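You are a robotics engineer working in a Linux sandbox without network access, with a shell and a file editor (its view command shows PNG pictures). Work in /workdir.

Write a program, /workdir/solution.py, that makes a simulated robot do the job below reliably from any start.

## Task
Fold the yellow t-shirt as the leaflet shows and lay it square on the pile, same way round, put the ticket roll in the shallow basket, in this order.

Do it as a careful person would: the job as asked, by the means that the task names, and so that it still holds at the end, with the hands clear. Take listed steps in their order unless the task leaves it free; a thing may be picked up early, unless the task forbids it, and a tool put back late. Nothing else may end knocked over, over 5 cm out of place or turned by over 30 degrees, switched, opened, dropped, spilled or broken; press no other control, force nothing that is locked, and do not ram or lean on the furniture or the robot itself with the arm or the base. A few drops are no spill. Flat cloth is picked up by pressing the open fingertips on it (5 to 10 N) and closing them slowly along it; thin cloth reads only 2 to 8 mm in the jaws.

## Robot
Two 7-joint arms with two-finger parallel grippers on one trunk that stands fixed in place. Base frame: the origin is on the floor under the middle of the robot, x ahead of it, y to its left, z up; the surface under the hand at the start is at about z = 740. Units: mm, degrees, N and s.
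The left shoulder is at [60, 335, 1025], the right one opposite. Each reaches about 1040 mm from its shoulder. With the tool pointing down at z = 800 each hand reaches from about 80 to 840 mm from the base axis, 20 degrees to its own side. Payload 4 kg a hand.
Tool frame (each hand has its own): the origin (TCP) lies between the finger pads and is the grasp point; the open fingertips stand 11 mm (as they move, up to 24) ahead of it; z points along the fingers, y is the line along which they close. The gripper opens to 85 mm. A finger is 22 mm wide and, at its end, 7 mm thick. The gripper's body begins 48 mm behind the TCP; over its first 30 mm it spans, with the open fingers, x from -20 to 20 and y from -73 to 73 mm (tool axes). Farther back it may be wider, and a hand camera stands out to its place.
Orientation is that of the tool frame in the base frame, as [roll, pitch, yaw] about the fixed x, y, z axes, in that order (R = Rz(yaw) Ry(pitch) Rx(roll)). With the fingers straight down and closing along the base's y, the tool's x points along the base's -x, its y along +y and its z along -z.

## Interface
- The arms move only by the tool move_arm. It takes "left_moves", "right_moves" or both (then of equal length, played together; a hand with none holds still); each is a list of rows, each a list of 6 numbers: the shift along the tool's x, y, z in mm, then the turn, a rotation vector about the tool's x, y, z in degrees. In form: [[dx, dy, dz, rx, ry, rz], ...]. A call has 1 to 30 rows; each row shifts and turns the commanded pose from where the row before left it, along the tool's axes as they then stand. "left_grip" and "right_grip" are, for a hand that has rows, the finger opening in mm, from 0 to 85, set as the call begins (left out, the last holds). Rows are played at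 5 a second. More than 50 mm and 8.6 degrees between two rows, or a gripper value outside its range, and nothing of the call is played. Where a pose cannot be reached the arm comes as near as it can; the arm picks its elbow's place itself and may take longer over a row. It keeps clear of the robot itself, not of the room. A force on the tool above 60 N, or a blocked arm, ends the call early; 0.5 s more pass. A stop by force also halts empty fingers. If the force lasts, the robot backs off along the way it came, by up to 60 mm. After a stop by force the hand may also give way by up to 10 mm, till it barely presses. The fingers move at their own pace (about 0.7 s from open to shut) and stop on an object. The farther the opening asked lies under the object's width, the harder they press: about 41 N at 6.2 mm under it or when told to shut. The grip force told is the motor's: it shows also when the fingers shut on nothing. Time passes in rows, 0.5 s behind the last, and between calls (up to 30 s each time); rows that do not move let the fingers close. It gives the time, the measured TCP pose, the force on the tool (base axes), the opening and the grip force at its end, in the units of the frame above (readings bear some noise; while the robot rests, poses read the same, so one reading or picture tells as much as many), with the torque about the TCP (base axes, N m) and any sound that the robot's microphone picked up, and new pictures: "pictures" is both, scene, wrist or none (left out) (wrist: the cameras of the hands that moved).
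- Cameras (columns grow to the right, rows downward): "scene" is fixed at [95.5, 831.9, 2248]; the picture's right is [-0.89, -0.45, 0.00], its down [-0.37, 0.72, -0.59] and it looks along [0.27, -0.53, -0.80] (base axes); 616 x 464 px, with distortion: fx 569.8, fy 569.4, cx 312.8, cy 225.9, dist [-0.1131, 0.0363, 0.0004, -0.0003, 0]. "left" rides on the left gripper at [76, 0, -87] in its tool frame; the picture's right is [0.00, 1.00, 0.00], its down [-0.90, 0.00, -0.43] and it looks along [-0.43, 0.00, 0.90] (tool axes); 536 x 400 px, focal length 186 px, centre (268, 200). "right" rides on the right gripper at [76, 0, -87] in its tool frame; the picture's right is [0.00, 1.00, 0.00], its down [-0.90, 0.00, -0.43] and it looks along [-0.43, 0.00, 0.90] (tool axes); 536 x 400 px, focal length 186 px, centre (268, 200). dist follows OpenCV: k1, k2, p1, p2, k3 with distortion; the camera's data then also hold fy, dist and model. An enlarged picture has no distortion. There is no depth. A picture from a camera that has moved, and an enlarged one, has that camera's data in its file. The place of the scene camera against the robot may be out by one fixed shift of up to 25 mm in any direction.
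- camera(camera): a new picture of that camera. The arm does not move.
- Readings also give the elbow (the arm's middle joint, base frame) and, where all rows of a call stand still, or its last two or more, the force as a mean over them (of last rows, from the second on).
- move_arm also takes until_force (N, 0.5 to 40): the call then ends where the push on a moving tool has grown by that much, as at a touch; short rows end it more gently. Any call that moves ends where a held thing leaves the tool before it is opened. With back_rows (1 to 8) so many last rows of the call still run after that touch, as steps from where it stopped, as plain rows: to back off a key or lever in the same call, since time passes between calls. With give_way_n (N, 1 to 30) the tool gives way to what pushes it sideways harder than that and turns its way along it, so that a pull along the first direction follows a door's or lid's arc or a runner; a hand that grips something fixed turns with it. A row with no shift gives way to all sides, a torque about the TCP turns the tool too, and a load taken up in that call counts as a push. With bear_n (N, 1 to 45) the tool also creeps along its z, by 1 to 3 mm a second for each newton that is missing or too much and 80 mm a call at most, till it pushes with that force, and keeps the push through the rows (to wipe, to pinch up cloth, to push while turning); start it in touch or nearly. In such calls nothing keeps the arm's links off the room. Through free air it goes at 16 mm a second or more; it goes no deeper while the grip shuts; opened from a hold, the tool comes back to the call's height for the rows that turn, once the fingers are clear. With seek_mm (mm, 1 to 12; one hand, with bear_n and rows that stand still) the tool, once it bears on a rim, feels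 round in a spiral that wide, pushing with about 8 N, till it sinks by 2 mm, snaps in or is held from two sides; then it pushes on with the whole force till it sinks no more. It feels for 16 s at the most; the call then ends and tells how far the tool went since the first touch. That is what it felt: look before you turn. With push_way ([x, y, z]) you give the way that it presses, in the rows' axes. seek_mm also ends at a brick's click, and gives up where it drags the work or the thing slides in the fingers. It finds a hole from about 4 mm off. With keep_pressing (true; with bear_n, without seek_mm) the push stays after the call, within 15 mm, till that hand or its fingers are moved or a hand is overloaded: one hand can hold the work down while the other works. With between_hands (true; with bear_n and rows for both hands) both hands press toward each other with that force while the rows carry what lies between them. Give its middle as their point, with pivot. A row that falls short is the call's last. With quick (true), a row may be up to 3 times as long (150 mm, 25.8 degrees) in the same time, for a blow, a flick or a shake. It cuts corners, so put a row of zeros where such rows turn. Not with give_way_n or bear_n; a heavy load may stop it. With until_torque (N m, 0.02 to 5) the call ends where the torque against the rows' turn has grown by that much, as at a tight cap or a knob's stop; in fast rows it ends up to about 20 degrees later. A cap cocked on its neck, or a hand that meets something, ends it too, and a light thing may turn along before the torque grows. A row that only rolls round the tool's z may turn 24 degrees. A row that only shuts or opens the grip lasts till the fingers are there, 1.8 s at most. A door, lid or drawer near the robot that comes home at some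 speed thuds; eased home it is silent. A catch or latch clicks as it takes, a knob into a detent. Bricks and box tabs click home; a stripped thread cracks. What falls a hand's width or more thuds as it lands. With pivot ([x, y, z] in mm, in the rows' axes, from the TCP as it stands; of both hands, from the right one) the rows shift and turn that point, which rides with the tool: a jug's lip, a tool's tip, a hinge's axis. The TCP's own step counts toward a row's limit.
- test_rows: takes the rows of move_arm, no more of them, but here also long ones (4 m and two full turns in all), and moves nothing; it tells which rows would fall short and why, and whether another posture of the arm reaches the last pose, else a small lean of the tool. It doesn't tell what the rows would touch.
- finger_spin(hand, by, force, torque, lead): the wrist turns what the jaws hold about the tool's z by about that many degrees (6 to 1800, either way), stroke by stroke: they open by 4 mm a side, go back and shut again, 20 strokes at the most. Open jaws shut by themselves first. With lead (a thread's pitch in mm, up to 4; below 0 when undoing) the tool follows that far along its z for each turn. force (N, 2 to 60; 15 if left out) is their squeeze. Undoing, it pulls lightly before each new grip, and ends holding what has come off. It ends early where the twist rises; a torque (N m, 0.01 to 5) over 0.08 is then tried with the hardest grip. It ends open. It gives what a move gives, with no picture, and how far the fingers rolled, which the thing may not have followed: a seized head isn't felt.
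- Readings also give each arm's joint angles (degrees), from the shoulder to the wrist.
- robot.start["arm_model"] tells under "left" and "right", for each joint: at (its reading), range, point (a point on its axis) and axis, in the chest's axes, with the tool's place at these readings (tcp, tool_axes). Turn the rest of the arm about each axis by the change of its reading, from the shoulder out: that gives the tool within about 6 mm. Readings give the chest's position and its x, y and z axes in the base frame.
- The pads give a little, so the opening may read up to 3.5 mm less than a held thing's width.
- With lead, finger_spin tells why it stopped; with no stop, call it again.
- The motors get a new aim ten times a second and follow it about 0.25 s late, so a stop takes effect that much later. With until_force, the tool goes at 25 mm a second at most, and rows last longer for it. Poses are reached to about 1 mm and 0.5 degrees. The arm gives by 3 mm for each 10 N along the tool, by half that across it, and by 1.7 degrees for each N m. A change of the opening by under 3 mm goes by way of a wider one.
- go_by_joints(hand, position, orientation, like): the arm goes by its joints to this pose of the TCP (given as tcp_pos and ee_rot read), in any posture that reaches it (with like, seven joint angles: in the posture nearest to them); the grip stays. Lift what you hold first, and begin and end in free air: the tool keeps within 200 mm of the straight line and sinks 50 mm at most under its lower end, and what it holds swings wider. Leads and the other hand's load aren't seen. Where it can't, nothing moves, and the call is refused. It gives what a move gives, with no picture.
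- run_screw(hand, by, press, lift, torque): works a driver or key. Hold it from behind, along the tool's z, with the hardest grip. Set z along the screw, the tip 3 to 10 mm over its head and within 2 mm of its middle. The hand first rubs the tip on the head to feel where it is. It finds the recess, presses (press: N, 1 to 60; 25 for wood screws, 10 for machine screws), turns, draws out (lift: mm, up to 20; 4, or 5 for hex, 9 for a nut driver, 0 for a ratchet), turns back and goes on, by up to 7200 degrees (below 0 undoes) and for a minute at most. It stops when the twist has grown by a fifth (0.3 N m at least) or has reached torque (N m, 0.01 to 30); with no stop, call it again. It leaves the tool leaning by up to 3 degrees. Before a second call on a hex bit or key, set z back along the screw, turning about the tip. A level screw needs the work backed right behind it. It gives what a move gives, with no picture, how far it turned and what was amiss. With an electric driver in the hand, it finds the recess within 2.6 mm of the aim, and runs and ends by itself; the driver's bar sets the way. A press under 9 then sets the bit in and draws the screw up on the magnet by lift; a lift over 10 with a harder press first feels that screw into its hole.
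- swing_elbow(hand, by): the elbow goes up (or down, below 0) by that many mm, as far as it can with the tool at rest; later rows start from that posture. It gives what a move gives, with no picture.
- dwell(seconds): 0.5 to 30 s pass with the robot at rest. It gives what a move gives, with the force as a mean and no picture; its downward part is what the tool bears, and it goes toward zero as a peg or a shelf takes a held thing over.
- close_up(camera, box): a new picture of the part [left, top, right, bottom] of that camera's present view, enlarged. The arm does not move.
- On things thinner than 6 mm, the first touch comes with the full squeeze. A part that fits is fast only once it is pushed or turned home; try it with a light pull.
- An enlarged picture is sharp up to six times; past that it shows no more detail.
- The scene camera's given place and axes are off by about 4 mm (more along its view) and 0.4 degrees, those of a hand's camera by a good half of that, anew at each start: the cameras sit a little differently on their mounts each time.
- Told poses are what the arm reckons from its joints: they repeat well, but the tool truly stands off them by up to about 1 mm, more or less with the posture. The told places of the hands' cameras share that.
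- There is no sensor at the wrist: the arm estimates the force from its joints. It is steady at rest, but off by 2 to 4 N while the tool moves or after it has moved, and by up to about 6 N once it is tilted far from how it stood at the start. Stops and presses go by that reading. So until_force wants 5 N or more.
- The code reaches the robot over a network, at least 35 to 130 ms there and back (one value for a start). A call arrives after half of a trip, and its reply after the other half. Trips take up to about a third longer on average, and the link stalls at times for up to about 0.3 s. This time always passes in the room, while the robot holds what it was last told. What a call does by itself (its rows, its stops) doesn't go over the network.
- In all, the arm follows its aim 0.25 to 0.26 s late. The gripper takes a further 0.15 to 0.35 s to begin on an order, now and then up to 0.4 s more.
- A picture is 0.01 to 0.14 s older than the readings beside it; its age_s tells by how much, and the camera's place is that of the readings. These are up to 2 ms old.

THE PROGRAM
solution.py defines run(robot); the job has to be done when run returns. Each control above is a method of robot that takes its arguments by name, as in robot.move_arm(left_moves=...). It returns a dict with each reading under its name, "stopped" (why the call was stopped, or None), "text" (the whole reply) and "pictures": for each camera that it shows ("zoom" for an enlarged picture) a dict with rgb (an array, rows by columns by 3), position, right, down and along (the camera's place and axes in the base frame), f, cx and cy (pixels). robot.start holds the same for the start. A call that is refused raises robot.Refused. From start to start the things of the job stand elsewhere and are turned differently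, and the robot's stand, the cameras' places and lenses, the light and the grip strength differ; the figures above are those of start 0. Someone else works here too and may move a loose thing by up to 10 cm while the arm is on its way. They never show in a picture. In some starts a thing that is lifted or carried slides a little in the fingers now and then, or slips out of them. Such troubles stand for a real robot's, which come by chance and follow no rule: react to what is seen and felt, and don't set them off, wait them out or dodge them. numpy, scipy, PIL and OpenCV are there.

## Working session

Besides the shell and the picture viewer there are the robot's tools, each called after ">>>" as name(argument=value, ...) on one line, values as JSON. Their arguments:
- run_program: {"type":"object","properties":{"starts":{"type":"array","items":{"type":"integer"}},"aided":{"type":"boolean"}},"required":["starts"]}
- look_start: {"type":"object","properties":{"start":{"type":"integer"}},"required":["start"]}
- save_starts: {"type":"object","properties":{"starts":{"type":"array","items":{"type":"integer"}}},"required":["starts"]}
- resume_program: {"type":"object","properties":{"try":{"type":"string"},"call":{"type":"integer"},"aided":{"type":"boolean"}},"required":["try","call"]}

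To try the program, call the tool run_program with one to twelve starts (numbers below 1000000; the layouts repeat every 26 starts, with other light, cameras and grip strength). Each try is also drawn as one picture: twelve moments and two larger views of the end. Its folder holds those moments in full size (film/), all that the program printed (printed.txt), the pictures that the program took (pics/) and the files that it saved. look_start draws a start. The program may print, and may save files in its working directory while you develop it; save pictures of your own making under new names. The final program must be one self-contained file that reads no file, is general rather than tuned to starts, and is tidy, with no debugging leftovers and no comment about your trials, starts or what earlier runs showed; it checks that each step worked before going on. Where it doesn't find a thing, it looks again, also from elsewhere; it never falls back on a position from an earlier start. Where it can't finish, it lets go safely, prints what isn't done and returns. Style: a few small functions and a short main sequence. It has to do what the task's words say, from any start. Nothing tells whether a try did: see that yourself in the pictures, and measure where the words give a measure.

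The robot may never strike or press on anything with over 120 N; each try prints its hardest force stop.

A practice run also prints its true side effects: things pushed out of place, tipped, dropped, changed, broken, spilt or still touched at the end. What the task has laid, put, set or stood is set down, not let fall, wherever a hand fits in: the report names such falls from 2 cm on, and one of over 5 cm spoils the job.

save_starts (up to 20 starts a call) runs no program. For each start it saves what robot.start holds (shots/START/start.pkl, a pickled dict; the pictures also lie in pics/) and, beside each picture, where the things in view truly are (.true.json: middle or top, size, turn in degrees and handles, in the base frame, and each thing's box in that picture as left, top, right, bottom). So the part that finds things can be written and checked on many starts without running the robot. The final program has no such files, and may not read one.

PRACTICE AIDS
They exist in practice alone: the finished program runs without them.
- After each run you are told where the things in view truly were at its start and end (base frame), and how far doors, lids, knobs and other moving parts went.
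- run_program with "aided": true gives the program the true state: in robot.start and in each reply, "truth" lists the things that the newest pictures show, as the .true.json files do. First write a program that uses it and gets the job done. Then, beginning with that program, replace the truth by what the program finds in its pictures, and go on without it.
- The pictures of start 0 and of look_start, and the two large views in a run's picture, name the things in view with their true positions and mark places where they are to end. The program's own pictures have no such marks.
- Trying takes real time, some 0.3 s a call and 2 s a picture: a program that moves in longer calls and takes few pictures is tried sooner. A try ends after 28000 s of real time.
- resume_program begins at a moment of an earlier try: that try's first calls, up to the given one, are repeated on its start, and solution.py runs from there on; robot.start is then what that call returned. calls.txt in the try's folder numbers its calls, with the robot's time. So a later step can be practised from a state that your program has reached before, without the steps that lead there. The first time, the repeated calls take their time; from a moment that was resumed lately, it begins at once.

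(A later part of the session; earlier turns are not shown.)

```bash
cd /workdir && cat src/60_spread.py src/70_fold.py
```

```text
PINCH_WIDTH, PINCH_HEIGHT, PINCH_FORCE = 32, -2.0, 9.0
THINNEST, THICKEST = 0.4, 14  # what cloth reads in the jaws
LAYER, GIVE_PER_NEWTON = 2.0, 0.3
UPRIGHT, APART = dict.fromkeys(HANDS, (0, 0)), {hand: (0, -8 * SIDE[hand]) for hand in HANDS}
UNTURNED = dict.fromkeys(HANDS, 0)


def press(arms, poses, width, lowest):
    """Set the open fingertips down at the poses and adjust their height until they press lightly."""
    if not arms.move(raised(poses, 110), shifted(poses, z=66), shifted(poses, z=22), opening=width):
        raise Mishap("the hands were stopped on their way to the cloth")
    free = {hand: arms.push(hand) for hand in poses}
    arms.move(shifted(poses, z=6), poses)
    for _ in range(5):
        rise = {hand: max(GIVE_PER_NEWTON * (arms.push(hand) - free[hand] - PINCH_FORCE), lowest - arms.pose[hand][2]) for hand in poses}
        if all(-1.2 < change < 2 for change in rise.values()):
            break
        arms.move({hand: arms.pose[hand] + UP * rise[hand] for hand in poses})


def pinch(arms, spots, width=PINCH_WIDTH, layers=2, floor=0, leans=UPRIGHT, either_way=True):
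    """Pinch lying cloth at {hand: (point, direction in which the fingers close)}; the camera faces to the right of that."""
    height = floor + PINCH_HEIGHT + LAYER * (layers - 2)
    halves = np.arange(-3, 4) if either_way else np.zeros(1)
    choices = {hand: (pose[None], np.zeros(1), arm_shape(hand, pose[None])[1]) for hand, pose in arms.pose.items()}
    for hand, (point, closing) in spots.items():
        choices[hand] = options(hand, [*point, height], closing - 90 + 180 * halves, leans[hand], 90, level=True, relief=arms.relief)
    poses = {hand: pose + UP * 9 * np.sin(np.radians(np.hypot(*pose[4:]))) for hand, pose in choose(choices).items() if hand in spots}
    press(arms, poses, width, floor + PINCH_HEIGHT - 2)
    arms.grip(spots, 0)
    if not all(holds(arms, hand) for hand in spots):
        raise Mishap("the fingers did not get hold of the cloth")


def holds(arms, hand):
    return arms.opening[hand] == 0 and THINNEST < arms.width(hand) < THICKEST


def release(arms, hands, away=(0, 0)):
    """Open those of the hands that are at the cloth, stroke its end over by moving away, and draw them back and up."""
    if hands := [hand for hand in hands if arms.opening[hand] == 0 or arms.pose[hand][2] < 70]:
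        arms.grip(hands, PINCH_WIDTH + 4)
        aside = shifted({hand: arms.pose[hand] for hand in hands}, *away, z=5)
        back = {hand: pose - np.r_[rotation(pose).apply([0, 0, 26]), 0, 0, 0] for hand, pose in aside.items()}
        if min(pose[2] for pose in back.values()) < 250:
            arms.move(aside, back, shifted(back, z=30), raised(back, 70))


def carrying(arms, stop, turns=UNTURNED, leans=APART):
    """Poses for a stop {hand: (x, y, z)}, moved as a whole if a hand does not reach it."""
    for _ in range(25):
        try:
            return choose({hand: options(hand, tip, np.clip([arms.pose[hand][3] + turns[hand]], -150, 150), leans[hand], 30)
                           for hand, tip in stop.items()})
        except OutOfReach as error:
            out = (stop[error.hand] - SHOULDER[error.hand]) * [1, 1, 0]
            stop = {hand: tip + 12 * unit(out) * np.sign(500 - np.linalg.norm(out)) for hand, tip in stop.items()}
    raise Mishap("the cloth cannot be carried there")


def carry(arms, *poses, step=45):
    if not (arms.move(*poses, step=step) and all(holds(arms, hand) for hand in poses[0])):
        raise Mishap("the cloth slipped or the hands were stopped")


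def line_of(arms):
    """The line between the hands: its middle, its length and the direction square to it, away from the robot."""
    left, right = arms.pose["left"][:2], arms.pose["right"][:2]
    return (left + right) / 2, np.linalg.norm(left - right), wrap(angle_of(left - right) - 90)


def abreast(middle, height, span, facing):
    return {hand: np.r_[middle + SIDE[hand] * span / 2 * heading(facing + 90), height] for hand in HANDS}


def sweep(arms, frame, path, turns=UNTURNED):
    """Carry cloth along a frame with the hands abreast, through a path of (along, height, span)."""
    carry(arms, *[carrying(arms, abreast(to_table(frame, (along, 0)), height, span, frame[2]), turns) for along, height, span in path])


def stand_aside(arms, site, hand):
    arms.stand(hover(hand, (500, site.centre[1] + 480 * SIDE[hand])))


def trail(arms, site, hand, outward):
    """Lift the shirt by one end, which now points this way, and lay it out in a line with that end to the right."""
    shape = [(0, y) for y in range(-210, 241, 30)] + list(product((-50, 50), (-130, 0, 130)))

    def crowding(frame):
        points = to_table(frame, shape)
        room = np.minimum(sample(site.room, points), points[:, 0] - site.edge - 40)
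        return np.sum(np.maximum(50 - room, 0) ** 2) + frame[2] ** 2 + 3 * np.linalg.norm(frame[:2] - [site.edge + 210, site.centre[1]])
    line, start = min(site.placings(range(120, 300, 15), range(-45, 46, 5)), key=crowding) - [0, 0, 90], arms.pose[hand]
    end = next(end for end in range(200, -1, -5) if sample(site.room, to_table(line, (end, 0))) > 50 or end == 0)
    turns = {hand: wrap(start[3] + line[2] - outward) - start[3]}
    path = [(end - 460, 500), (end - 450, 420), (end - 150, 125), (end - 14, 24), (end, 10)]
    log("## trail", line, end, turns)  # DEV
    carry(arms, *[carrying(arms, {hand: np.r_[start[:2], max(height, start[2])]}) for height in (250, 520)],
          *[carrying(arms, {hand: np.r_[to_table(line, (along, 0)), height]}, turns) for along, height in path])
    release(arms, [hand], away=10 * heading(line[2]))


def lower(arms, site):
    """Set down whatever cloth the hands still hold, in the free place, and let go of it. Tells whether it was laid out in a line."""
    hanging = [hand for hand in HANDS if holds(arms, hand) and (arms.pose[hand][2] > 70 or arms.pose[hand][0] < site.edge + 60)]
    for hand in hanging[:1]:
        release(arms, [OTHER[hand]])
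        stand_aside(arms, site, OTHER[hand])
        with suppress(Mishap):
            trail(arms, site, hand, 90 * SIDE[hand])
            return True
    release(arms, HANDS)
    return False


# ---------------------------------------------------------------- spreading the shirt out

WIDEST, HEM_SPAN = 490, 284  # how far the hands go apart: with any two ends, with the corners of the hem
HANGING, SHALLOW = 430, 360  # how high the shirt is held, and how far it is drawn onto the table to be looked at
NEARLY_OPEN = 105000  # mm² that the shirt covers


def take_from_basket(arms, site):
    """Lift the shirt by an end that sticks out of the heap, unless the basket is empty."""
    stand_aside(arms, site, "right")
    for attempt in range(6):
        site.basket = locate(arms, "left", find_basket, "basket", site.basket)
        site.update()
        heaps = blobs(plan(site.basket.picture, 20).yellow & draw(corners_of(site.basket)), 5000)
        arms.relief = site.relief(without=[site.basket] if heaps else [])
        if not heaps:
            return
        lobes = find_lobes(heaps[0])
        point, outward = lobes[attempt // 2 % len(lobes)]
        point = to_table(site.basket.frame, np.clip(to_frame(site.basket.frame, point), 38 - BASKET_SIZE / 2, BASKET_SIZE / 2 - 38))
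        try:
            pinch(arms, {"left": (point, outward + 90)}, width=45, layers=4, floor=BASKET_FLOOR)
            arms.move(shifted({"left": arms.pose["left"]}, z=BASKET_HEIGHT + 20))
            arms.relief = site.relief()
            return trail(arms, site, "left", outward)
        except Mishap as mishap:
            log("!! MISHAP", mishap)  # DEV
            lower(arms, site)
    raise Trouble("the shirt could not be lifted out of the basket")


def take_off_pile(arms, site):
    """Bring the shirt back to the middle of the table from the top of the pile, by a shoulder."""
    stand_aside(arms, site, "left")
    arms.relief = site.relief(without=[site.pile])
    try:
        pinch(arms, {"right": (to_table(site.pile.frame, (-84, 50)), site.pile.frame[2] + 90)}, width=45, layers=4, floor=PILE_HEIGHT)
        arms.move(shifted({"right": arms.pose["right"]}, z=120))
    finally:
        arms.relief = site.relief()
    lower(arms, site)


def draw_taut(arms, widest):
    """Move the hands apart until the cloth between them just pulls."""
    def tension():
        return (arms.reply["right_ft_force"][1] - arms.reply["left_ft_force"][1]) / 2

    (middle, _, facing), slack = line_of(arms), tension()
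    for _ in range(4):
        arrived = arms.move(carrying(arms, abreast(middle, HANGING, widest, facing)), step=2.5, until_force=3)
        log("## span", line_of(arms)[1], slack, tension())  # DEV
        if not all(holds(arms, hand) for hand in HANDS):
            raise Mishap("the cloth slipped out of the fingers")
        if arrived or tension() > slack + 1.2:
            break


def hold_up(arms, ends, frame, along, widest):
    """Pinch ends {hand: (point, way it points)}, lift them to this place in a frame and draw the cloth taut. Gives a slack span."""
    pinch(arms, {hand: (point, outward + 90) for hand, (point, outward) in ends.items()})
    middle, span, facing = line_of(arms)
    turns = {hand: frame[2] - facing - wrap(outward - facing - 90 * SIDE[hand]) for hand, (_, outward) in ends.items()}
    span = min(span - 8, widest)
    carry(arms, carrying(arms, abreast(0.8 * middle + 0.2 * to_table(frame, (along, 0)), 130, span, facing)))
    sweep(arms, frame, [(along, HANGING, span)], {**UNTURNED, **turns})
    if span < widest - 12:
        draw_taut(arms, widest)
    return min(line_of(arms)[1] - 4, widest)


def draw_over_edge(arms, site, ends, widest, depth):
    """Let the shirt hang by two ends in front of the table and draw it up over the edge, which smooths it, at most so deep."""
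    edge = (site.edge - site.spread[0]) / heading(site.spread[2])[0]
    span, end = hold_up(arms, ends, site.spread, edge + 160, widest), min(edge + depth, LENGTH - 28)
    sweep(arms, site.spread, [(edge - 50, 415, span), (edge - 55, 235, span), (end - 190, 105, span),
                              (end - 14, 22, min(span, 360)), (end, 6, min(span, 350))])


def longest_way(seen):
    """The direction, to the left, in which the cloth is longest."""
    return max(range(0, 180, 5), key=lambda way: np.ptp(seen.free @ heading(way)))


def hang_out(arms, site, seen):
    """Let the shirt hang from one of its ends, so that it comes undone, and lay it out in a line."""
    point, outward = end_of(seen.free, longest_way(seen))
    stand_aside(arms, site, "right")
    pinch(arms, {"left": (point, outward + 90)})
    trail(arms, site, "left", outward)
    return site.look(arms)


def bare_the_hem(arms, site, seen):
    """Until the hem shows, lay the shirt by its two far ends, then with the left hand at the end that hung lowest."""
    ways = {"left": longest_way(seen), "right": longest_way(seen) + 180}
    note("bare", seen, hem=seen.hem)  # DEV
    for _ in range(2):
        if seen.hem is None:
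            draw_over_edge(arms, site, {hand: end_of(seen.free, way) for hand, way in ways.items()}, WIDEST, SHALLOW)
            release(arms, ["left"])
            seen, ways = site.look(arms), {"left": site.spread[2] + 180}
            note("bare", seen, hem=seen.hem)  # DEV
    release(arms, HANDS)
    return seen


def lay_by_hem(arms, site, seen):
    """Lay the shirt face down, hem away; if the arms would cross for that, by one side first. Gives the way the hem then points."""
    face_up = seen.face_up or abs(seen.hem) > 115
    facing = wrap(seen.hem + 180 * face_up)
    side = 0 if abs(facing) <= 115 else -1 if seen.hem > 0 else 1
    if side:
        ends = [end_of(seen.free, seen.hem + side * turn) for turn in (45, 110)]
        draw_over_edge(arms, site, dict(zip(HANDS[::side], ends)), WIDEST, SHALLOW)
    else:
        corners = [corner_of(seen.free, seen.hem, each, (4, 16)) for each in ((-1, 1) if face_up else (1, -1))]
        draw_over_edge(arms, site, {hand: (point, facing + 90 * SIDE[hand]) for hand, point in zip(HANDS, corners)}, HEM_SPAN, LENGTH)
    release(arms, HANDS, away=8 * heading(site.spread[2]))
    return site.spread[2] + 85 * side


def spread_out(arms, site, in_line, stuck):
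    """Regrasp and lay the shirt until it lies flat and face down, collar toward the robot. Gives what is seen and its body."""
    seen = site.look(arms)
    if not in_line and (seen.hem is None or stuck):
        note("before", seen, hem=seen.hem)  # DEV
        seen = hang_out(arms, site, seen)
    seen = bare_the_hem(arms, site, seen)
    for _ in range(4):
        if seen.hem is None:
            raise Mishap("the hem does not show")
        expected = lay_by_hem(arms, site, seen)
        seen = site.look(arms)
        body = find_body(seen.cloth, site.spread)
        note("spread", seen, hem=seen.hem, fit=(body.width, body.frame))  # DEV
        if not seen.face_up and abs(wrap(seen.hem or 0)) < 40 and lies_open(seen, body):
            return seen, body
        if seen.hem is None and (body.flat or area(seen.cloth) > NEARLY_OPEN):
            seen.hem = expected
    raise Mishap("the shirt does not lie flat")
# ---------------------------------------------------------------- folding

FOLDED = np.array([214, 176])
HEM_GAP = 46  # between the hem's corners once both sides are folded in
BITE_INSET, BITE_WIDTHS = 14, (42, 56)
SETTLING = 1.5  # seconds for the hanging shirt to stop swinging
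DESCENT = [(-114, 12, 230), (-86, 11, 154), (15, 4, 54), (82, 1, 14)]  # of the hands, in the pile's frame and over its top
PRINT_PLAY = (30, 22)  # how far the print may lie from the pile's middle
TIDY_OVERHANG, MOST_OVERHANG, MOST_TO_PUSH = 14, 19, 42


def swing(arms, flights, parts):
    """Carry a flap over, slackly enough not to drag the rest. A flight is a hand's start, end, last height and last lean."""
    stops = []
    for part in parts:
        stop, leans = {}, {}
        for hand, (start, end, height, lean) in flights.items():
            arc = np.linalg.norm(end - start) * min(0.8 * part, 0.36, 0.9 * (1 - part))
            stop[hand] = np.r_[start + part * (end - start), arc + part * height + 3]
            leans[hand] = arms.pose[hand][4:] + min(1.3 * part, 1) * (lean - arms.pose[hand][4:])
        stops.append(carrying(arms, stop, leans=leans))
    arms.move(*stops, step=32)


def fold_side(arms, site, seen, frame, side):
    """Fold a side over onto the back by the hem's corner and the middle of the sleeve, which so folds back on itself."""
    near, far = HANDS[::-side]
    cloth = GRID[seen.cloth & seen.known & (site.room > 8) & (GRID[..., 0] > site.edge + 8)]
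    along, across = (to_frame(frame, cloth) * [1, side]).T
    middle = np.clip((across[along < 150].max() + 134) / 2, 150, 180)
    best = np.argmin(along + 3 * abs(across - middle) + 20 * np.maximum(sample(seen.outside, cloth) + 12, 0))
    sleeve, hem, outward = cloth[best], corner_of(cloth, frame[2], side, (16, 5)), frame[2] + 90 * side
    log("## fold_side", frame, side, middle, to_frame(frame, [sleeve, hem]).ravel())  # DEV
    pinch(arms, {near: (sleeve, outward - 18 * side), far: (hem, outward)})
    ends = to_table(frame, [(along[best], side * (FOLDED[1] + 30 - across[best])), (to_frame(frame, hem)[0], side * HEM_GAP / 2)])
    swing(arms, {near: (sleeve, ends[0], 14, (8, 40 * side)), far: (hem, ends[1], 10, (0, 40 * side))}, (0.2, 0.45, 0.6, 0.8, 1))
    release(arms, HANDS, away=-26 * heading(outward))


def inspect(arms, site, facing, shortest, longest):
    """The rectangle of the folded cloth, pointing about this way, if it is square, of the right width and of such a length."""
    seen = site.look(arms)
    box = square_in(seen.cloth, facing)
    note("box", seen, box=box, bulge=round(box.bulge), dent=round(box.dent))  # DEV
    if not (shortest < box.size[0] < longest and abs(box.size[1] - FOLDED[1]) < 22 and box.bulge < 24 and box.dent < 32):
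        raise Mishap("a fold did not come out square")
    return box


def fold_sides(arms, site, seen, body):
    """Fold one side in, then the other, and give the rectangle of the strip that is left."""
    frame = body.frame
    fold_side(arms, site, seen, frame, 1)
    seen = site.look(arms)
    rim = to_frame(frame, rim_of(seen.cloth))
    slope, offset = np.polyfit(*rim[(abs(rim[:, 0] - 310) < 80) & (rim[:, 1] < 0)].T, 1)
    frame = np.r_[to_table(frame, (0, offset + body.width / 2)), frame[2] + angle_of((1, slope))]
    rim = to_frame(frame, rim_of(seen.cloth))
    surplus = np.median(rim[(abs(rim[:, 0] - 220) < 60) & (rim[:, 1] > 0), 1]) - FOLDED[1] / 2
    note("side", seen, fit=(surplus, frame))  # DEV
    if abs(surplus) > 28 or abs(slope) > 0.2:
        raise Mishap("the first side did not fold over")
    fold_side(arms, site, seen, frame, -1)
    return inspect(arms, site, frame[2], 300, LENGTH + 25)


def far_points(site, box, inset):
    """Where the hands take the far edge of folded cloth: on the two flaps, this far in from it."""
    along, across = to_frame(box.frame, GRID[box.cloth & (site.room > 16)]).T
    end = across[along > box.size[0] / 2 - 35]
    middle, half = (end.max() + end.min()) / 2, max(np.ptp(end) / 2 - 28, 60)
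    return {hand: to_table(box.frame, (along[abs(across - y) < 4].max() - inset, y))
            for hand, y in zip(HANDS, [middle + half, middle - half])}


def collar_beyond(arms, crease):
    """How far the collar lies from the crease, as seen past the fingers while they hold the hem over it."""
    along, across = np.moveaxis(to_frame(crease, GRID), -1, 0)
    window = (abs(across) < 80) & (abs(along + FOLDED[0]) < 60)
    cloth = np.any([plan(arms.picture(hand), 4, lowest=1).yellow for hand in HANDS], 0)
    cloth = grow(grow(cloth & window, -3), 3)
    return -np.sort(along[cloth])[20] if area(cloth) > 400 else FOLDED[0]


def fold_hem(arms, site, strip):
    """Fold the hem up to the collar, first drawing that onto the table if it hangs over. Gives the rectangle of the result."""
    facing, points = strip.frame[2], far_points(site, strip, 12)
    collar = to_table(strip.frame, (strip.size[0] / 2 - LENGTH, 0))
    pinch(arms, {hand: (point, facing) for hand, point in points.items()}, width=40, layers=3, leans=APART)
    if pull := max(site.edge + 20 - collar[0], 0):
        carry(arms, carrying(arms, {hand: np.r_[point + 0.55 * pull * heading(facing), pull + 15] for hand, point in points.items()}))
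    crease = np.r_[collar + (pull + FOLDED[0]) * heading(facing), facing]

    def flights(slid):
        held = {hand: to_frame(crease, point) + [pull, 0] for hand, point in points.items()}
        return {hand: (*to_table(crease, [(slid + along, across), (slid + 41 - along, across)]), 28, (30, -10 * SIDE[hand]))
                for hand, (along, across) in held.items()}
    swing(arms, flights(0), (0.3, 0.45, 0.6, 0.72))
    slid = FOLDED[0] - collar_beyond(arms, crease)
    log("## slid", slid, "pull", pull)  # DEV
    swing(arms, flights(slid), (0.86, 1))
    release(arms, HANDS, away=-22 * heading(facing))
    return inspect(arms, site, facing, FOLDED[0] - 22, FOLDED[0] + 24)


def take_by_fold(arms, site, folded, leans):
    """Pinch the fold with both hands, and again with a wider bite until they hold all of its layers."""
    points = far_points(site, folded, BITE_INSET)
    for width in BITE_WIDTHS:
        release(arms, HANDS)
        pinch(arms, {hand: (point, folded.frame[2]) for hand, point in points.items()}, width, layers=5, leans=leans, either_way=False)
        if min(arms.width(hand) for hand in HANDS) > 3.8:
            break


def lay_on_pile(arms, site, folded):
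    """Lift the shirt by its fold and draw it onto the pile collar first, which turns it over."""
    site.pile = locate(arms, "right", find_pile, "pile", site.pile)
    arms.relief = site.relief()
    pile, facing = site.pile.frame, folded.frame[2]
    far = np.linalg.norm(pile[:2] - SHOULDER["left"][:2]) > 1030
    leans = {"left": (0, -45 if far else -27), "right": (0, 0)}
    take_by_fold(arms, site, folded, leans)
    middle, span, _ = line_of(arms)
    lift = [abreast(middle - back * heading(facing), height, span, facing) for back, height in [(50, 90), (110, 275)]]
    descent = [abreast(to_table(pile, place), PILE_HEIGHT + height, span, pile[2] - 180) for *place, height in DESCENT]
    turns, tipped = dict.fromkeys(HANDS, wrap(pile[2] - 180 - facing)), {hand: np.add(lean, (15, 0)) for hand, lean in leans.items()}
    over_pile, *down = [carrying(arms, stop, turns, tipped) for stop in descent]
    carry(arms, *[carrying(arms, stop, leans=leans) for stop in lift], over_pile, step=32)
    arms.robot.dwell(seconds=SETTLING)
    carry(arms, *down, step=28)
    release(arms, HANDS, away=20 * heading(pile[2]))


def view_pile(arms, site):
    """The point of the shirt that stands out farthest over the pile, by how much, and whether its print is up and in the middle."""
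    pile = site.pile
    arms.stand({**hover("left", (500, site.centre[1] + 170)), **hover("right", pile.frame, 290)})
    picture = arms.picture("right", corners_of(pile, 55))
    view = plan(picture, PILE_HEIGHT + 20)
    cloth = max(blobs(view.yellow, 500), key=lambda patch: area(patch & draw(corners_of(pile))))
    points, printed = (to_frame(pile.frame, GRID[mask]) for mask in (cloth, cloth & view.pink))
    overhangs = (abs(points) - PILE_SIZE / 2).max(1)
    DEV.seen = dict(views=[view], pictures=[picture])  # DEV
    note("pile", SimpleNamespace(cloth=cloth), pile=pile, overhang=round(overhangs.max()), printed=(len(printed) * 4, None), at=printed.mean(0), ext=np.percentile(points, [0, 5, 95, 100], axis=0).T.ravel())  # DEV
    return points[overhangs.argmax()], overhangs.max(), area(cloth & view.pink) > 1200 and np.all(abs(printed.mean(0)) < PRINT_PLAY)


def push_in(arms, site, point):
    """With the sides of the open fingers, push cloth that stands out at this point of the pile's frame back to the pile's edge."""
    rim = np.clip(point, -PILE_SIZE / 2, PILE_SIZE / 2)
    frame = np.r_[to_table(site.pile.frame, rim), site.pile.frame[2] + angle_of(point - rim)]
    pose = choose({"right": options("right", [*to_table(frame, (55, 0)), PILE_HEIGHT], frame[2] + 180 * np.arange(-3, 3), level=True)})
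    path = [shifted(pose, *(-inward * heading(frame[2])), z=rise) for inward, rise in [(0, -12), (32, -8), (47, 6), (20, 10)]]
    arms.move(raised(pose, 90), opening=40)
    arms.relief = site.relief(without=[site.pile])
    arms.move(*path, raised(path[-1], 70), step=20)
    arms.relief = site.relief()


def square_on_pile(arms, site):
    """Push in what stands out over the pile. Tells whether the shirt then lies neatly on it."""
    point, overhang, centred = view_pile(arms, site)
    before = MOST_TO_PUSH
    while TIDY_OVERHANG < overhang < before - 2:
        push_in(arms, site, point)
        before, (point, overhang, centred) = overhang, view_pile(arms, site)
    return overhang < MOST_OVERHANG and centred


def fold_and_stack(arms, site):
    """Spread, fold and stack the shirt, beginning again whenever a step has not worked."""
    in_line, on_pile = True, False
    for attempt in range(1, 13):
        try:
            if on_pile:
                take_off_pile(arms, site)
            seen, body = spread_out(arms, site, in_line, stuck=attempt % 4 == 0)
            folded = fold_hem(arms, site, fold_sides(arms, site, seen, body))
            lay_on_pile(arms, site, folded)
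            if square_on_pile(arms, site):
                return
            in_line, on_pile = False, True
        except Mishap as mishap:
            log("!! MISHAP", mishap)  # DEV
            in_line, on_pile = lower(arms, site), isinstance(mishap, NotOnTable)
    raise Trouble("the shirt did not come out neatly folded")
```

```bash
cd /workdir && cat src/80_roll.py src/90_main.py src/99_dev.py; cat build.sh
```

```text
# ---------------------------------------------------------------- the ticket roll

ROLL_GRASP_HEIGHT, OVER_THINGS = 10, 92


def reaching(hand, point, lean, relief):
    """A pose with the finger pads round a roll at this point, leaning by so much: clear of things, and away from the shoulder."""
    def cost(pose):
        spread = pose + np.outer([-22, 0, 22], [*heading(pose[3] + 90), 0, 0, 0, 0])
        return 3 * too_low(spread, relief).sum() + abs(pose[3] - ahead)

    ahead = angle_of(point - SHOULDER[hand][:2])
    poses = [np.r_[point + 12 * np.sin(np.radians(lean)) * heading(yaw), ROLL_GRASP_HEIGHT, yaw, lean * heading(yaw)]
             for yaw in ahead + np.arange(-75, 76, 15)]
    poses = [pose for pose in poses if arm_shape(hand, np.array([pose, pose + OVER_THINGS * UP]))[0].max() < 16]
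    return {hand: min(poses, key=cost)} if poses else None


def route(site):
    """The hand that takes the roll, and its poses: at the roll, clear of the leaflet, at the basket and at the free place."""
    roll = site.roll.frame[:2]
    clear = to_table(site.leaflet, np.minimum(to_frame(site.leaflet, roll), (-70, np.inf)))
    free = to_table(site.spread, (LENGTH - 90, 0))
    relief = site.relief(without=[site.roll, site.basket])
    for lean, hand in product(range(24, 58, 3), HANDS[::-1]):
        if all(poses := [reaching(hand, point, lean, relief) for point in (roll, clear, site.basket.frame[:2], free)]):
            return hand, poses
    raise Trouble("no hand reaches both the ticket roll and the basket")


def set_down(arms, place):
    """Lower the roll until it touches. False if it met something higher up than the table or the basket's floor."""
    arms.move(shifted(place, z=-3), step=5, until_force=6)
    return all(arms.pose[hand][2] < pose[2] + 14 for hand, pose in place.items())


def move_roll(arms, site, hand, grasp, clear, place, free):
    """Carry the roll low over the table and set it down in the basket, or in the free place if something is in the way."""
    def held():
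        return ROLL_HEIGHT - 6 < arms.width(hand) < ROLL_WIDTH + 10

    def travel(*poses):
        in_the_way = grow(draw(corners_of(site.pile)) | draw(corners_of(site.basket)), 60)
        bare, arms.relief = arms.relief, np.maximum(arms.relief, OVER_THINGS * in_the_way)
        arrived = arms.move(*[shifted(pose, z=25) for pose in poses], step=25)
        arms.relief = bare
        return arrived

    arms.relief = site.relief(without=[site.roll, site.basket, site.pile])
    arms.move(raised(grasp, 110), shifted(grasp, z=30), opening=80)
    if arms.move(grasp, step=5, until_force=8):
        arms.grip([hand], ROLL_HEIGHT - 12)
    if held() and travel(grasp, clear, place):
        if not set_down(arms, place) and held() and travel(place, free):
            set_down(arms, free)
    elif held():
        set_down(arms, shifted({hand: arms.pose[hand]}, z=ROLL_GRASP_HEIGHT - arms.pose[hand][2]))
    arms.grip([hand], 80)
    arms.move(shifted({hand: arms.pose[hand]}, z=35), raised({hand: arms.pose[hand]}, 100))
    site.roll.frame[:2] = arms.pose[hand][:2]


def put_roll_away(arms, site):
    """Put the roll in the basket, looking afresh each time, until it is seen lying there."""
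    site.roll = site.roll or search(arms, "right", find_roll, "ticket roll", site.pile.frame[:2] + [150, 0])
    carrier = route(site)[0]
    for _ in range(8):
        hand = carrier
        arms.stand(hover(OTHER[hand], (430, -620 * SIDE[hand])))
        site.basket = locate(arms, hand, find_basket, "basket", site.basket)
        if (inside := find_roll(site.basket.picture)) and np.all(abs(to_frame(site.basket.frame, inside.frame[:2])) < BASKET_SIZE / 2):
            return
        site.roll = locate(arms, hand, find_roll, "ticket roll", site.roll)
        log("## roll", site.roll.frame, site.roll.size)  # DEV
        carrier, poses = route(site)
        if carrier == hand:
            move_roll(arms, site, hand, *poses)
    raise Trouble("the ticket roll could not be put in the basket")


# ---------------------------------------------------------------- the job

def run(robot):
    arms, site = Arms(robot), None
    undone = ["the shirt is not folded on the pile", "the ticket roll is not in the basket"]
    try:
        site = Site(arms)
        take_from_basket(arms, site)
        fold_and_stack(arms, site)
        undone.pop(0)
        put_roll_away(arms, site)
    except (Trouble, robot.Refused) as trouble:
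        log(traceback.format_exc())  # DEV
        print(f"Not done: {' and '.join(undone)} ({trouble}).")
        with suppress(Trouble, robot.Refused):
            if site:
                lower(arms, site)
            arms.stand({hand: hover(hand, (470, 335 * SIDE[hand]))[hand] for hand in HANDS})


# ================= development only
import os, pickle, time, sys, traceback
np.set_printoptions(precision=1, suppress=True, linewidth=200)
DEV = SimpleNamespace(n=0, t0=time.time(), site=None, k=0, maxlooks=99, bare=0, maxbare=99, lifted=0, limit=5700)
def log(*a): print(*a, file=open('log.txt', 'a'))
def show(name, seen, lines=(), pts=()):
    a, b = (seen.views + seen.views)[:2]; w = (a.seen * 1. + b.seen)[..., None]
    im = ((a.rgb * 1. + b.rgb) / np.maximum(w, 1)).astype('u1')[:, :, ::-1]
    im = cv2.resize(np.clip(im * (170 / max(np.percentile(im[a.seen], 75), 1)), 0, 255).astype('u1'), None, fx=2, fy=2)
    P = lambda p: np.round(np.asarray(p) - ORIGIN + .5).astype(np.int32)
    for c in cv2.findContours(seen.cloth.astype('u1'), 0, 1)[0]: cv2.polylines(im, [c * 2], True, (0, 0, 0), 1)
    for l, c in lines: cv2.polylines(im, [P(l)], True, c, 1)
    for p in pts: cv2.circle(im, tuple(map(int, P(p))), 4, (255, 0, 255), -1)
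    c = GRID[seen.cloth].mean(0); y = int(np.clip(c[1] + 1000, 330, 1670)); x = int(DEV.site.edge - 200)
    cv2.imwrite(name + '.png', im[y - 330:y + 330, x:x + 520].transpose(1, 0, 2)[::-1, ::-1])
def note(name, seen, **k):
    seen.__dict__.update(DEV.seen); DEV.k += 1; n = f'n{DEV.n:03d}_{name}'; lines = []
    if 'hem' in k: k['hem'] = k['hem'] and f"{DEV.amiss:.0f}@{k['hem']:.0f}"; DEV.bare += 1
    log('##', n, 'area', area(seen.cloth), 'up' * bool(getattr(seen, 'face_up', 0)), {a: (round(b[0], 3), b[1]) if isinstance(b, tuple) else (b.frame, b.size) if hasattr(b, 'frame') else b for a, b in k.items()})
    for (a, b), c in zip(k.items(), [(0, 200, 0), (0, 0, 255), (255, 0, 0)]):
        if isinstance(b, tuple) and b[1] is not None: lines += [(to_table(b[1], OUTLINE), c)]
        elif hasattr(b, 'frame'): lines.append((corners_of(b), c))
    show(n, seen, lines)
    pickle.dump(dict(pictures=seen.pictures, k=k, site={a: getattr(DEV.site, a) for a in ('basket', 'pile', 'roll', 'edge', 'leaflet')}), open(n + '.pkl', 'wb'))
    if DEV.k >= DEV.maxlooks or (name == 'bare' and not k['hem'] and DEV.bare >= DEV.maxbare): raise StopIteration
_update = Site.update
def update(self):
    DEV.site = self; _update(self)
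    log('## site', self.basket.frame, self.pile.frame, self.pile.size, self.roll and self.roll.frame, self.edge, self.leaflet, 'spread', self.spread)
Site.update = update
def load_site(f):
    d = pickle.load(open(f, 'rb')); s = Site.__new__(Site); s.__dict__.update(d['site']); s.update(); return s, d
def resume(robot, f):
    r = robot.camera(camera='left'); p = dict(r['pictures']); r = robot.camera(camera='right'); p.update(r['pictures']); robot.start = {**robot.dwell(seconds=0.5), 'pictures': p}
    arms = Arms(robot); site, _ = load_site('/workdir/runs/' + f); arms.relief = site.relief(); return arms, site
def snap(arms, name):
    ims = [arms.picture(h)['rgb'][90:400, 100:436, ::-1] for h in HANDS]
    cv2.imwrite(f'n{DEV.n:03d}_{name}.png', np.hstack(ims))
def ticket(n):
    for i in range(99):
        try: os.mkdir(f'/tmp/tk_{n}_{i}'); return i
        except FileExistsError: pass
class Rec:
    def __init__(s, r): s.r = r; s.start = r.start; s.Refused = r.Refused
    def __getattr__(s, name):
        def f(**k):
            if time.time() - DEV.t0 > DEV.limit: raise StopIteration
            try: n = getattr(s.r, name)(**k); DEV.n += 1
            except s.Refused as e: log('!! REFUSED', name, e); raise
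            who = '>'.join(x.name for x in traceback.extract_stack()[-5:-1] if x.name not in ('move', 'run', 'picture', '<module>'))
            if name == 'move_arm':
                log(f"{DEV.n} [{time.time()-DEV.t0:.0f}|{n['clock']}] {who}", *[f"{h[0]}{np.round(n[h+'_tcp_pos']).astype(int)}{np.round(DEV.arms_measure(n, h)[3:]).astype(int)} F{np.round(n[h+'_ft_force']).astype(int)} w{n[h+'_grip_width']}" for h in HANDS if h + '_moves' in k], n['stopped'] or '', f'GUARD {DEV.lifted:.0f}' * bool(DEV.lifted),
                    *['!! ' + l[:200] for l in n['text'].split('\n') if not l.startswith(('left_', 'right_', 'clock', 'chest')) and 'joints allow' not in l and l])
            DEV.lifted = 0
            print(DEV.n, *[np.round(n[h + k]).astype(int).tolist() for h in HANDS for k in ('_joint angles', '_elbow') if h + k in n], file=open('joints.txt', 'a'))
            for t in n.get('truth', []):
                if t['name'] == 'yellow t-shirt' and t['own_corners'] != getattr(DEV, 'tc', 0): DEV.tc = t['own_corners']; log('   truth', np.array(t['own_corners'], int).tolist(), t['neck'], t['lies_open'], t['top_z'], t.get('size'))
                if t['name'] == 'folded yellow t-shirt' and t['centre'][2] > 760 and t['centre'] != getattr(DEV, 'tp', 0): DEV.tp = t['centre']; log('   piletop', t['centre'])
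            return n
        return f
def _measure(n, h):
    a = Arms.__new__(Arms); a.reply = n; return a.measured(h)
DEV.arms_measure = _measure
_run = run
def run(robot):
    if robot.start['clock'] > 1 and 'experiment' not in globals(): return print(time.ctime())
    log('## began', time.ctime())
    try: (experiment if 'experiment' in globals() else _run)(Rec(robot))
    except StopIteration: pass
    except Exception: log(traceback.format_exc()); print(traceback.format_exc()[-400:])
#!/bin/bash
# ./build.sh [exp.py]  -> dev build ; ./build.sh final -> clean build
cd /workdir
if [ "$1" = final ]; then cat src/[1-8]*.py src/90_main.py | grep -v '# DEV$' > solution.py
else cat src/*.py $1 > solution.py; fi
python3 -m py_compile solution.py
```

```bash
cd /workdir && cat dev/ed.py; cat mockall.sh; ls runs | tail -15; ./lg 037_start106 1 400 170 | grep -n -i "fold_hem\|!!\|site" | head -40; sed -n 1,80p dev/mock.py
```

```text
def sub(f,a,b,n=1):
    f='/workdir/src/'+f if '/' not in f else f
    s=open(f).read(); assert a in s,(f,a); open(f,'w').write(s.replace(a,b) if n==0 else s.replace(a,b,n))
def cut(f,a,b,new):
    f='/workdir/src/'+f if '/' not in f else f
    s=open(f).read(); i=s.index(a); j=s.index(b,i+1) if b else len(s); open(f,'w').write(s[:i]+new+s[j:])
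#!/bin/bash
cd /workdir; export OMP_NUM_THREADS=1 OPENBLAS_NUM_THREADS=1
(M=b python3 dev/mock.py 0 1 3 4 5 6 7 8 & python3 dev/mock.py 9 12 15 17 18 19 21; wait) 2>&1 | cut -c1-300 | tail -30
033_start44
034_start16
034_start22
035_start22
036_start22
037_start104
037_start105
037_start106
037_start109
037_start112
037_start113
037_start116
037_start121
037_start123
037_start125
7:## site [456. 227. -63.4] [445.3 -557. 183.7] [217.3 182.7] [635.6 -503.4 -76. ] 290.0 [722.7 -134.7 0.2] spread [272. -167. 0.]
10:## site [455.1 228.5 -63.7] [445.3 -557. 183.7] [217.3 182.7] [635.6 -503.4 -76. ] 290.0 [722.7 -134.7 0.2] spread [272. -167. 0.]
69:!! unwind left [15.1,26.2,-44,115.4,5.9,8.1,-102.3]
"""Kinematic mock: real arm model, ideal shirt drawn as flat polygons. usage: mock.py start [...]"""
import sys,os,json,time; sys.path[:0]=['/workdir','/workdir/dev']
import numpy as np,cv2,kin,solution as S
from scipy.spatial.transform import Rotation as Rot
from scipy.spatial.distance import cdist
LAY={3:((510,346,-100),(439,-361,173),(749,-233),290,(722,60,10)),4:((556,362,-83),(541,-403,175),(775,-379),390,(840,0,0)),7:((495,340,-86),(431,-496,184),(773,-465),290,(720,30,14)),0:((460,148,-102),(451,-505,196),(785,-459),290,(654,-108,-10)),1:((486,384,-90),(489,-315,188),(735,-332),290,(750,60,6)),
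5:((523,93,-121),(541,-553,210),(743,-547),340,(800,-200,0)),6:((629,359,-117),(582,-335,183),(780,-265),390,(844,78,12)),8:((540,227,-89),(481,-388,215),(705,-381),290,(756,-95,5)),
9:((459,107,-97),(458,-502,168),(563,-680),290,(750,-190,-10)),12:((627,152,-55),(570,-680,190),(779,-462),390,(860,-230,0)),15:((399,735,-106),(392,-100,188),(719,-46),240,(642,391,-5)),
17:((464,391,-108),(430,-425,180),(617,-170),290,(711,90,2)),18:((488,194,-112),(435,-590,184),(756,-443),290,(729,-166,2)),19:((481,459,-99),(464,-292,157),(748,-164),290,(713,166,16)),21:((454,466,-62),(441,-305,186),(634,-263),290,(672,111,2))}
def rect(f,a,b): return S.to_table(np.array(f,float),np.array([[1,1],[1,-1],[-1,-1],[-1,1]])*[a/2,b/2])
def disc(c,r): return np.array([c+r*S.heading(a) for a in range(0,360,20)])
class Mock(kin.Dry):
    def __init__(s,i):
        s.L=LAY[i]; s.shirt=None; s.gap=1e9; s.bad=[]; s.roll=np.array(s.L[2],float); s.extra=[]; super().__init__(i)
        for h in S.HANDS: s.start['pictures'][h]=s.render(h)
    def read(s,text=''):
        d=super().read(text); pts=[]
        for h,a in s.arm.items():
            d[h+'_ft_force']=[0,0,0]
        if len(s.bad)>1: raise StopIteration
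        if text: s.bad.append(text.strip()+f'@{S.DEV.n+1}')
        return d
    def move_arm(s,**k):
        hs=[h for h in S.HANDS if h+'_moves' in k]; n=len(k[hs[0]+'_moves']); assert 0<n<=30
        for h in hs:
            r=np.array(k[h+'_moves']); q=3 if k.get('quick') else 1; assert len(r)==n and np.linalg.norm(r[:,:3],axis=1).max()<=50*q and np.linalg.norm(r[:,3:],axis=1).max()<=8.6*q,(np.linalg.norm(r[:,:3],axis=1).max(),np.linalg.norm(r[:,3:],axis=1).max())
        json.dumps(k)
        for i in range(n):
            d=super().move_arm(**{**k,**{h+'_moves':k[h+'_moves'][i:i+1] for h in hs}}); s.t-=.7
            pts=[]
            for h,a in s.arm.items():
                p,R,P,_=a.fk(a.q); t=p+24*R[:,2]
                pts.append([t-b*R[:,2] for b in(15,70,130,200,270,334)]+[t-115*R[:,2]+75*R[:,0],t-185*R[:,2]+55*R[:,0]]+[P[5]+f*(P[3]-P[5]) for f in(.25,.5,.75,1)]+[P[3]+f*(P[1]-P[3]) for f in(.2,.4,.6)])
            g=(cdist(*pts)-S.GIRTH-S.GIRTH[:,None]).min()
            if g<s.gap and s.shirt is not None: s.gap=g; s.gapat=S.DEV.n+1
            if d['text']: break
            if 'until_force' in k and len(hs)==2 and np.linalg.norm(np.subtract(d['left_tcp_pos'],d['right_tcp_pos']))>s.taut: d['stopped']='force'; break
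        s.t+=.7
        return d
    def render(s,h,box=None):
        a=s.arm[h]; p,R,_,_=a.fk(a.q); c=dict(position=p+R@[76,0,-87],right=R[:,1],down=R@[-.9025,0,-.4307],along=R@[-.4307,0,.9025],f=185.6,cx=268.,cy=200.)
        if box:
            assert box[2]>box[0]+8 and box[3]>box[1]+8
            k=min(536/(box[2]-box[0]),400/(box[3]-box[1])); c.update(f=185.6*k,cx=268+k*(268-(box[0]+box[2])/2),cy=200+k*(200-(box[1]+box[3])/2))
        im=np.full((400,536,3),80,'u1')
        def poly(P,z,col):
            d=np.c_[P,np.full(len(P),740+z)]-c['position']; w=np.maximum(d@c['along'],20)
            cv2.fillPoly(im,[(np.c_[d@c['right']/w*c['f']+c['cx']-.5,d@c['down']/w*c['f']+c['cy']-.5]*16).astype('i4')],col,shift=4)
        B,P,r,e,l=s.L; Y=(180,140,30); K=(200,90,120)
        for x in range(e+50,e+700,100):
            for y in range(int(P[1])-250,B[1]+200,100): poly(rect((x,y,0),100,100),0,(180,178,170))
        for y in(-133,0,133): poly(rect(np.r_[S.to_table(np.array(l,float),(44,y)),l[2]],60,50),68,Y)
        poly(rect(B,236,206),60,(40,70,130)); poly(disc(s.roll,26),26,K)
        for f,z in [(P,36)]+s.extra:
            poly(rect(f,218,180),z,Y); poly(disc(S.to_table(np.array(f,float),(18,0)),30),z,K); poly(rect(np.r_[S.to_table(np.array(f,float),(65,0)),f[2]],30,8),z,(220,220,220))
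        if s.shirt is None: poly(disc(np.array(B[:2]),65),20,Y); poly(disc(S.to_table(np.array(B,float),(-75,-12)),22),20,Y)
        else:
            for q in s.shirt: poly(np.maximum(q,[e,-9999]),4,Y)
            if s.stitch is not None: poly(S.to_table(s.stitch,[(415,-150),(415,150),(418,150),(418,-150)]),4,(120,95,20))
        c['rgb']=im; return c
    def camera(s,camera): return {**s.read(),'pictures':{camera:s.render(camera)}}
    def close_up(s,camera,box): return {**s.read(),'pictures':{'zoom':s.render(camera,box)}}
os.makedirs('/tmp/mock'+os.environ.get('M',''),exist_ok=True); os.chdir('/tmp/mock'+os.environ.get('M',''))
orig={}
def after(name,fn):
    if not hasattr(S,name): return
    f=orig.setdefault(name,getattr(S,name))
    def g(*a,**k): r=f(*a,**k); fn(*a,**k); return r
    setattr(S,name,g)
for i in map(int,sys.argv[1:] or LAY):
    os.system('rm -f log.txt n*.png n*.pkl'); m=Mock(i); S.DEV.n=S.DEV.k=S.DEV.bare=0; m.stage=0; m.taut=490
    exec(open('/workdir/dev/mockhooks.py').read())
    t=time.process_time(); S.run(m); os.system(f'cp log.txt /tmp/mocklog{i}.txt'); print(i,'calls',S.DEV.n,'time',round(m.t),'gap',round(m.gap),'@',m.gapat,m.bad,'spread',S.DEV.site.spread,'cpu',round(time.process_time()-t))
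```

```bash
cd /workdir && ./lg 037_start113 1 100 190 | head -120
```

```text
1 [4|5.7] __init__>stand l[401 335 1114][0 6 0] F[0 0 1] w85.2 r[403 -336 1114][0 6 0] F[1 1 1] w85.2 
2 [5|6.4] search>stand l[402 334 1114][0 6 0] F[0 0 2] w85.2 
4 [7|7.4] search>stand r[403 -336 1114][0 6 0] F[1 0 2] w85.2 
6 [9|9.7] locate>stand r[395 -495 1054][0 0 0]  w85.2 
8 [12|11.9] search>stand r[346 -190 1115][0 0 0] F[-1 0 -1] w85.2 
10 [16|14.2] search>stand r[480 -192 1114][0 12 0] F[1 -1 1] w85.2 
12 [19|16] search>stand r[586 -101 1112][0 21 0] F[1 1 0] w85.2 
## site [460. 116.2 83.7] [460.3 -499.3 169. ] [221.7 183.1] None 290.0 [750.8 -190.9 -10.8] spread [278. -189.3 -12. ]
15 [26|21.6] stand_aside>stand r[436 -713 1114][0 0 0]  w85.2 
16 [28|23.3] locate>stand l[395 115 1054][0 0 0] F[0 1 0] w85.2 
## site [457.6 107.8 83.7] [460.3 -499.3 169. ] [221.7 183.1] None 290.0 [750.8 -190.9 -10.8] spread [278. -189.3 -12. ]
18 [35|27.7] pinch>press l[451 188 792][-79 0 0] F[0 0 2] w45.2 
19 [44|28.7] pinch>press l[450 188 771][-79 0 0] F[0 0 4] w45.6 
20 [51|29.5] pinch>press l[451 188 770][-79 0 0] F[0 0 6] w45.6 
21 [58|30.3] pinch>press l[450 188 770][-79 0 0] F[0 0 7] w45.6 
22 [87|32.8] pinch>grip l[451 187 772][-79 0 0] F[-1 0 13] w7.2 
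23 [100|33.8] take_from_basket l[450 188 846][-79 0 0]  w6.8 
## trail [575. -169.3 -120. ] 200 {'left': (138.92618853011504)}
24 [179|40.9] trail>carry l[680 70 1260][53 29 -21] F[1 3 0] w6.4 
25 [221|45.1] trail>carry l[472 -337 774][60 6 -15] F[1 2 0] w6.0 
26 [229|46.1] release>grip l[472 -338 777][60 6 -15] F[0 1 0] w36.0 
27 [240|47.5] trail>release l[459 -339 876][60 6 -15] F[1 1 0] w36.0 
28 [244|50.7] look>stand l[462 -63 1149][0 6 0]  w85.2 r[464 -404 1149][0 3 0] F[-1 -1 -1] w85.2 
## n031_bare area 51200.0 {'hem': None}
32 [252|54.2] pinch>press l[698 -20 789][31 11 6] F[0 1 2] w32.4 r[472 -345 784][57 0 0]  w31.6 
33 [263|55.2] pinch>press l[697 -20 769][31 11 6] F[0 1 6] w32.8 r[473 -346 767][57 0 0] F[-3 -1 10] w32.0 
34 [271|56] pinch>press l[697 -20 768][31 11 6] F[0 1 8] w32.8 r[473 -346 767][57 0 0] F[-3 -1 10] w32.0 
35 [364|61.8] pinch>grip l[698 -20 769][31 11 6] F[0 1 9] w4.8 r[474 -346 768][57 0 0] F[-2 -1 12] w7.2 
36 [396|63.6] hold_up>carry l[669 -25 894][31 3 -9] F[-1 -1 0] w4.8 r[446 -355 894][57 0 9] F[-1 0 0] w6.8 
37 [435|66] sweep>carry l[486 -29 1194][63 3 -9] F[0 1 0] w4.8 r[406 -422 1194][78 0 9] F[1 0 -1] w6.8 
38 [477|68.7] hold_up>draw_taut l[490 -12 1193][63 3 -9] F[-1 -2 1] w4.8 r[402 -442 1193][78 0 9]  w6.8 stopped in row 10 (left hand):  changed by as much as was asked; the commanded pose no
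## span 431.7068353370062 -0.55 0.85
39 [595|75.1] sweep>carry l[679 -89 771][63 3 -12] F[-2 0 1] w4.4 r[605 -442 815][78 0 9] F[-1 0 0] w6.8 GUARD 45
40 [612|76] release>grip l[678 -90 772][63 3 -12] F[0 1 0] w36.4 
41 [627|77.4] bare_the_hem>release l[662 -84 873][63 3 -12] F[0 0 -1] w36.4 
42 [662|80.7] look>stand l[462 -63 1148][0 6 0] F[0 2 0] w84.8 
## n044_bare area 60556.0 {'hem': None}
45 [693|83.6] pinch>press l[437 -199 784][-18 0 0] F[0 -1 0] w32.0 
46 [701|84.6] pinch>press l[437 -200 765][-18 1 0] F[0 1 8] w32.4 
47 [761|90.3] pinch>grip l[438 -200 766][-18 0 0] F[0 0 8] w3.2 
48 [781|92.1] hold_up>carry l[424 -180 894][-18 0 -9] F[0 1 0] w2.0 r[588 -420 894][78 0 9] F[-1 -1 -1] w6.8 
49 [817|95.5] sweep>carry l[474 -80 1193][-102 6 -12] F[0 1 -1] w2.0 r[415 -369 1194][78 0 9] F[0 0 -2] w6.8 
50 [854|99.1] hold_up>draw_taut l[480 -52 1194][-102 5 -11] F[0 -1 -1] w2.0 r[410 -398 1194][78 0 9] F[1 2 0] w6.8 stopped in row 14 (right hand):  changed by as much as was asked; the comma
## span 346.01257302896744 -0.45 1.2000000000000002
51 [921|105.2] sweep>carry l[677 -94 769][-102 3 -12] F[-1 -3 0] w2.0 r[608 -439 815][78 0 9] F[0 2 -1] w6.8 GUARD 45
52 [938|106.8] release>grip l[678 -94 771][-102 3 -12] F[0 0 -1] w36.0 
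53 [953|108.3] bare_the_hem>release l[662 -88 872][-102 3 -12] F[-1 1 0] w36.0 
54 [986|111.7] look>stand l[463 -63 1148][0 6 0] F[1 1 0] w85.2 
## n056_bare area 95084.0 {'hem': '3@70'}
57 [1008|113.9] release>grip r[608 -440 815][78 0 9] F[1 -1 -1] w36.0 
58 [1012|116] bare_the_hem>release r[594 -442 916][78 0 9] F[1 0 0] w36.0 
59 [1022|120.8] pinch>press l[432 -66 785][-50 -2 2] F[0 1 0] w31.6 r[681 -151 784][-20 0 0] F[-1 -1 0] w32.0 
60 [1029|121.8] pinch>press l[432 -67 766][-50 -2 2] F[0 0 7] w31.6 r[682 -151 766][-20 0 0] F[0 0 5] w32.0 
61 [1087|127.6] pinch>grip l[432 -67 767][-50 -2 2] F[-2 -1 7] w4.0 r[683 -152 766][-20 0 0] F[0 -1 6] w2.4 
62 [1103|129.1] hold_up>carry l[413 -86 894][-50 0 -9] F[0 0 -1] w2.8 r[655 -177 894][-20 0 9] F[2 -1 -1] w2.4 
63 [1137|133] sweep>carry l[472 -94 1193][-132 3 -15] F[1 0 0] w2.8 r[420 -355 1192][-102 0 9] F[0 1 0] w2.4 
64 [1153|135.3] hold_up>draw_taut l[474 -82 1194][-132 6 -12] F[0 -1 -2] w2.8 r[418 -366 1193][-102 0 9] F[0 1 -1] w2.4 stopped in row 6 (left hand):  changed by as much as was asked; the co
## span 281.8922945543593 0.25 0.9
65 [1166|137.1] hold_up>draw_taut l[473 -82 1194][-132 6 -12] F[0 -1 -1] w2.8 r[417 -368 1194][-102 0 9] F[-1 1 0] w2.4 
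## span 283.99999999999994 0.25 1.0
66 [1220|143.2] sweep>carry l[698 -130 770][-132 9 -15] F[0 1 1] w2.8 r[642 -414 770][-102 0 9] F[0 1 2] w2.4 
67 [1235|144.8] release>grip l[698 -130 775][-132 9 -15] F[0 2 1] w35.6 r[641 -414 770][-102 0 9] F[-1 0 -1] w36.4 
68 [1243|146.2] lay_by_hem>release l[687 -124 873][-132 9 -15] F[0 0 -1] w35.6 r[635 -420 872][-102 0 9]  w36.4 
69 [1247|150.3] look>stand l[462 -63 1148][0 6 0] F[1 1 0] w85.2 r[464 -403 1149][0 3 0] F[1 -1 -1] w85.2 
## n072_spread area 125948.0 {'hem': '1@-12','fit': ((302.503),([260.2,-200.1,-10.2]))}
## open 0.0 0.0 namespace(frame=([260.2,-200.1,-10.2]),width=(302.50272037462264),flat=np.True_)
## fold_side [260.2 -200.1 -10.2] 1 152.99028178208528 [69.8 152.8 408.6 152.8]
73 [1256|154.9] pinch>press l[686 -120 785][-10 15 -3] F[0 0 -1] w32.0 r[358 -63 785][-28 -5 3] F[-1 0 -2] w32.0 
74 [1265|155.9] pinch>press l[686 -121 767][-10 15 -3] F[0 0 4] w32.0 r[359 -62 767][-28 -5 2] F[-2 -2 10] w32.4 
75 [1290|157.5] pinch>grip l[685 -122 768][-10 15 -3] F[0 1 5] w2.4 r[360 -63 768][-28 -5 3] F[0 -3 14] w3.6 
```

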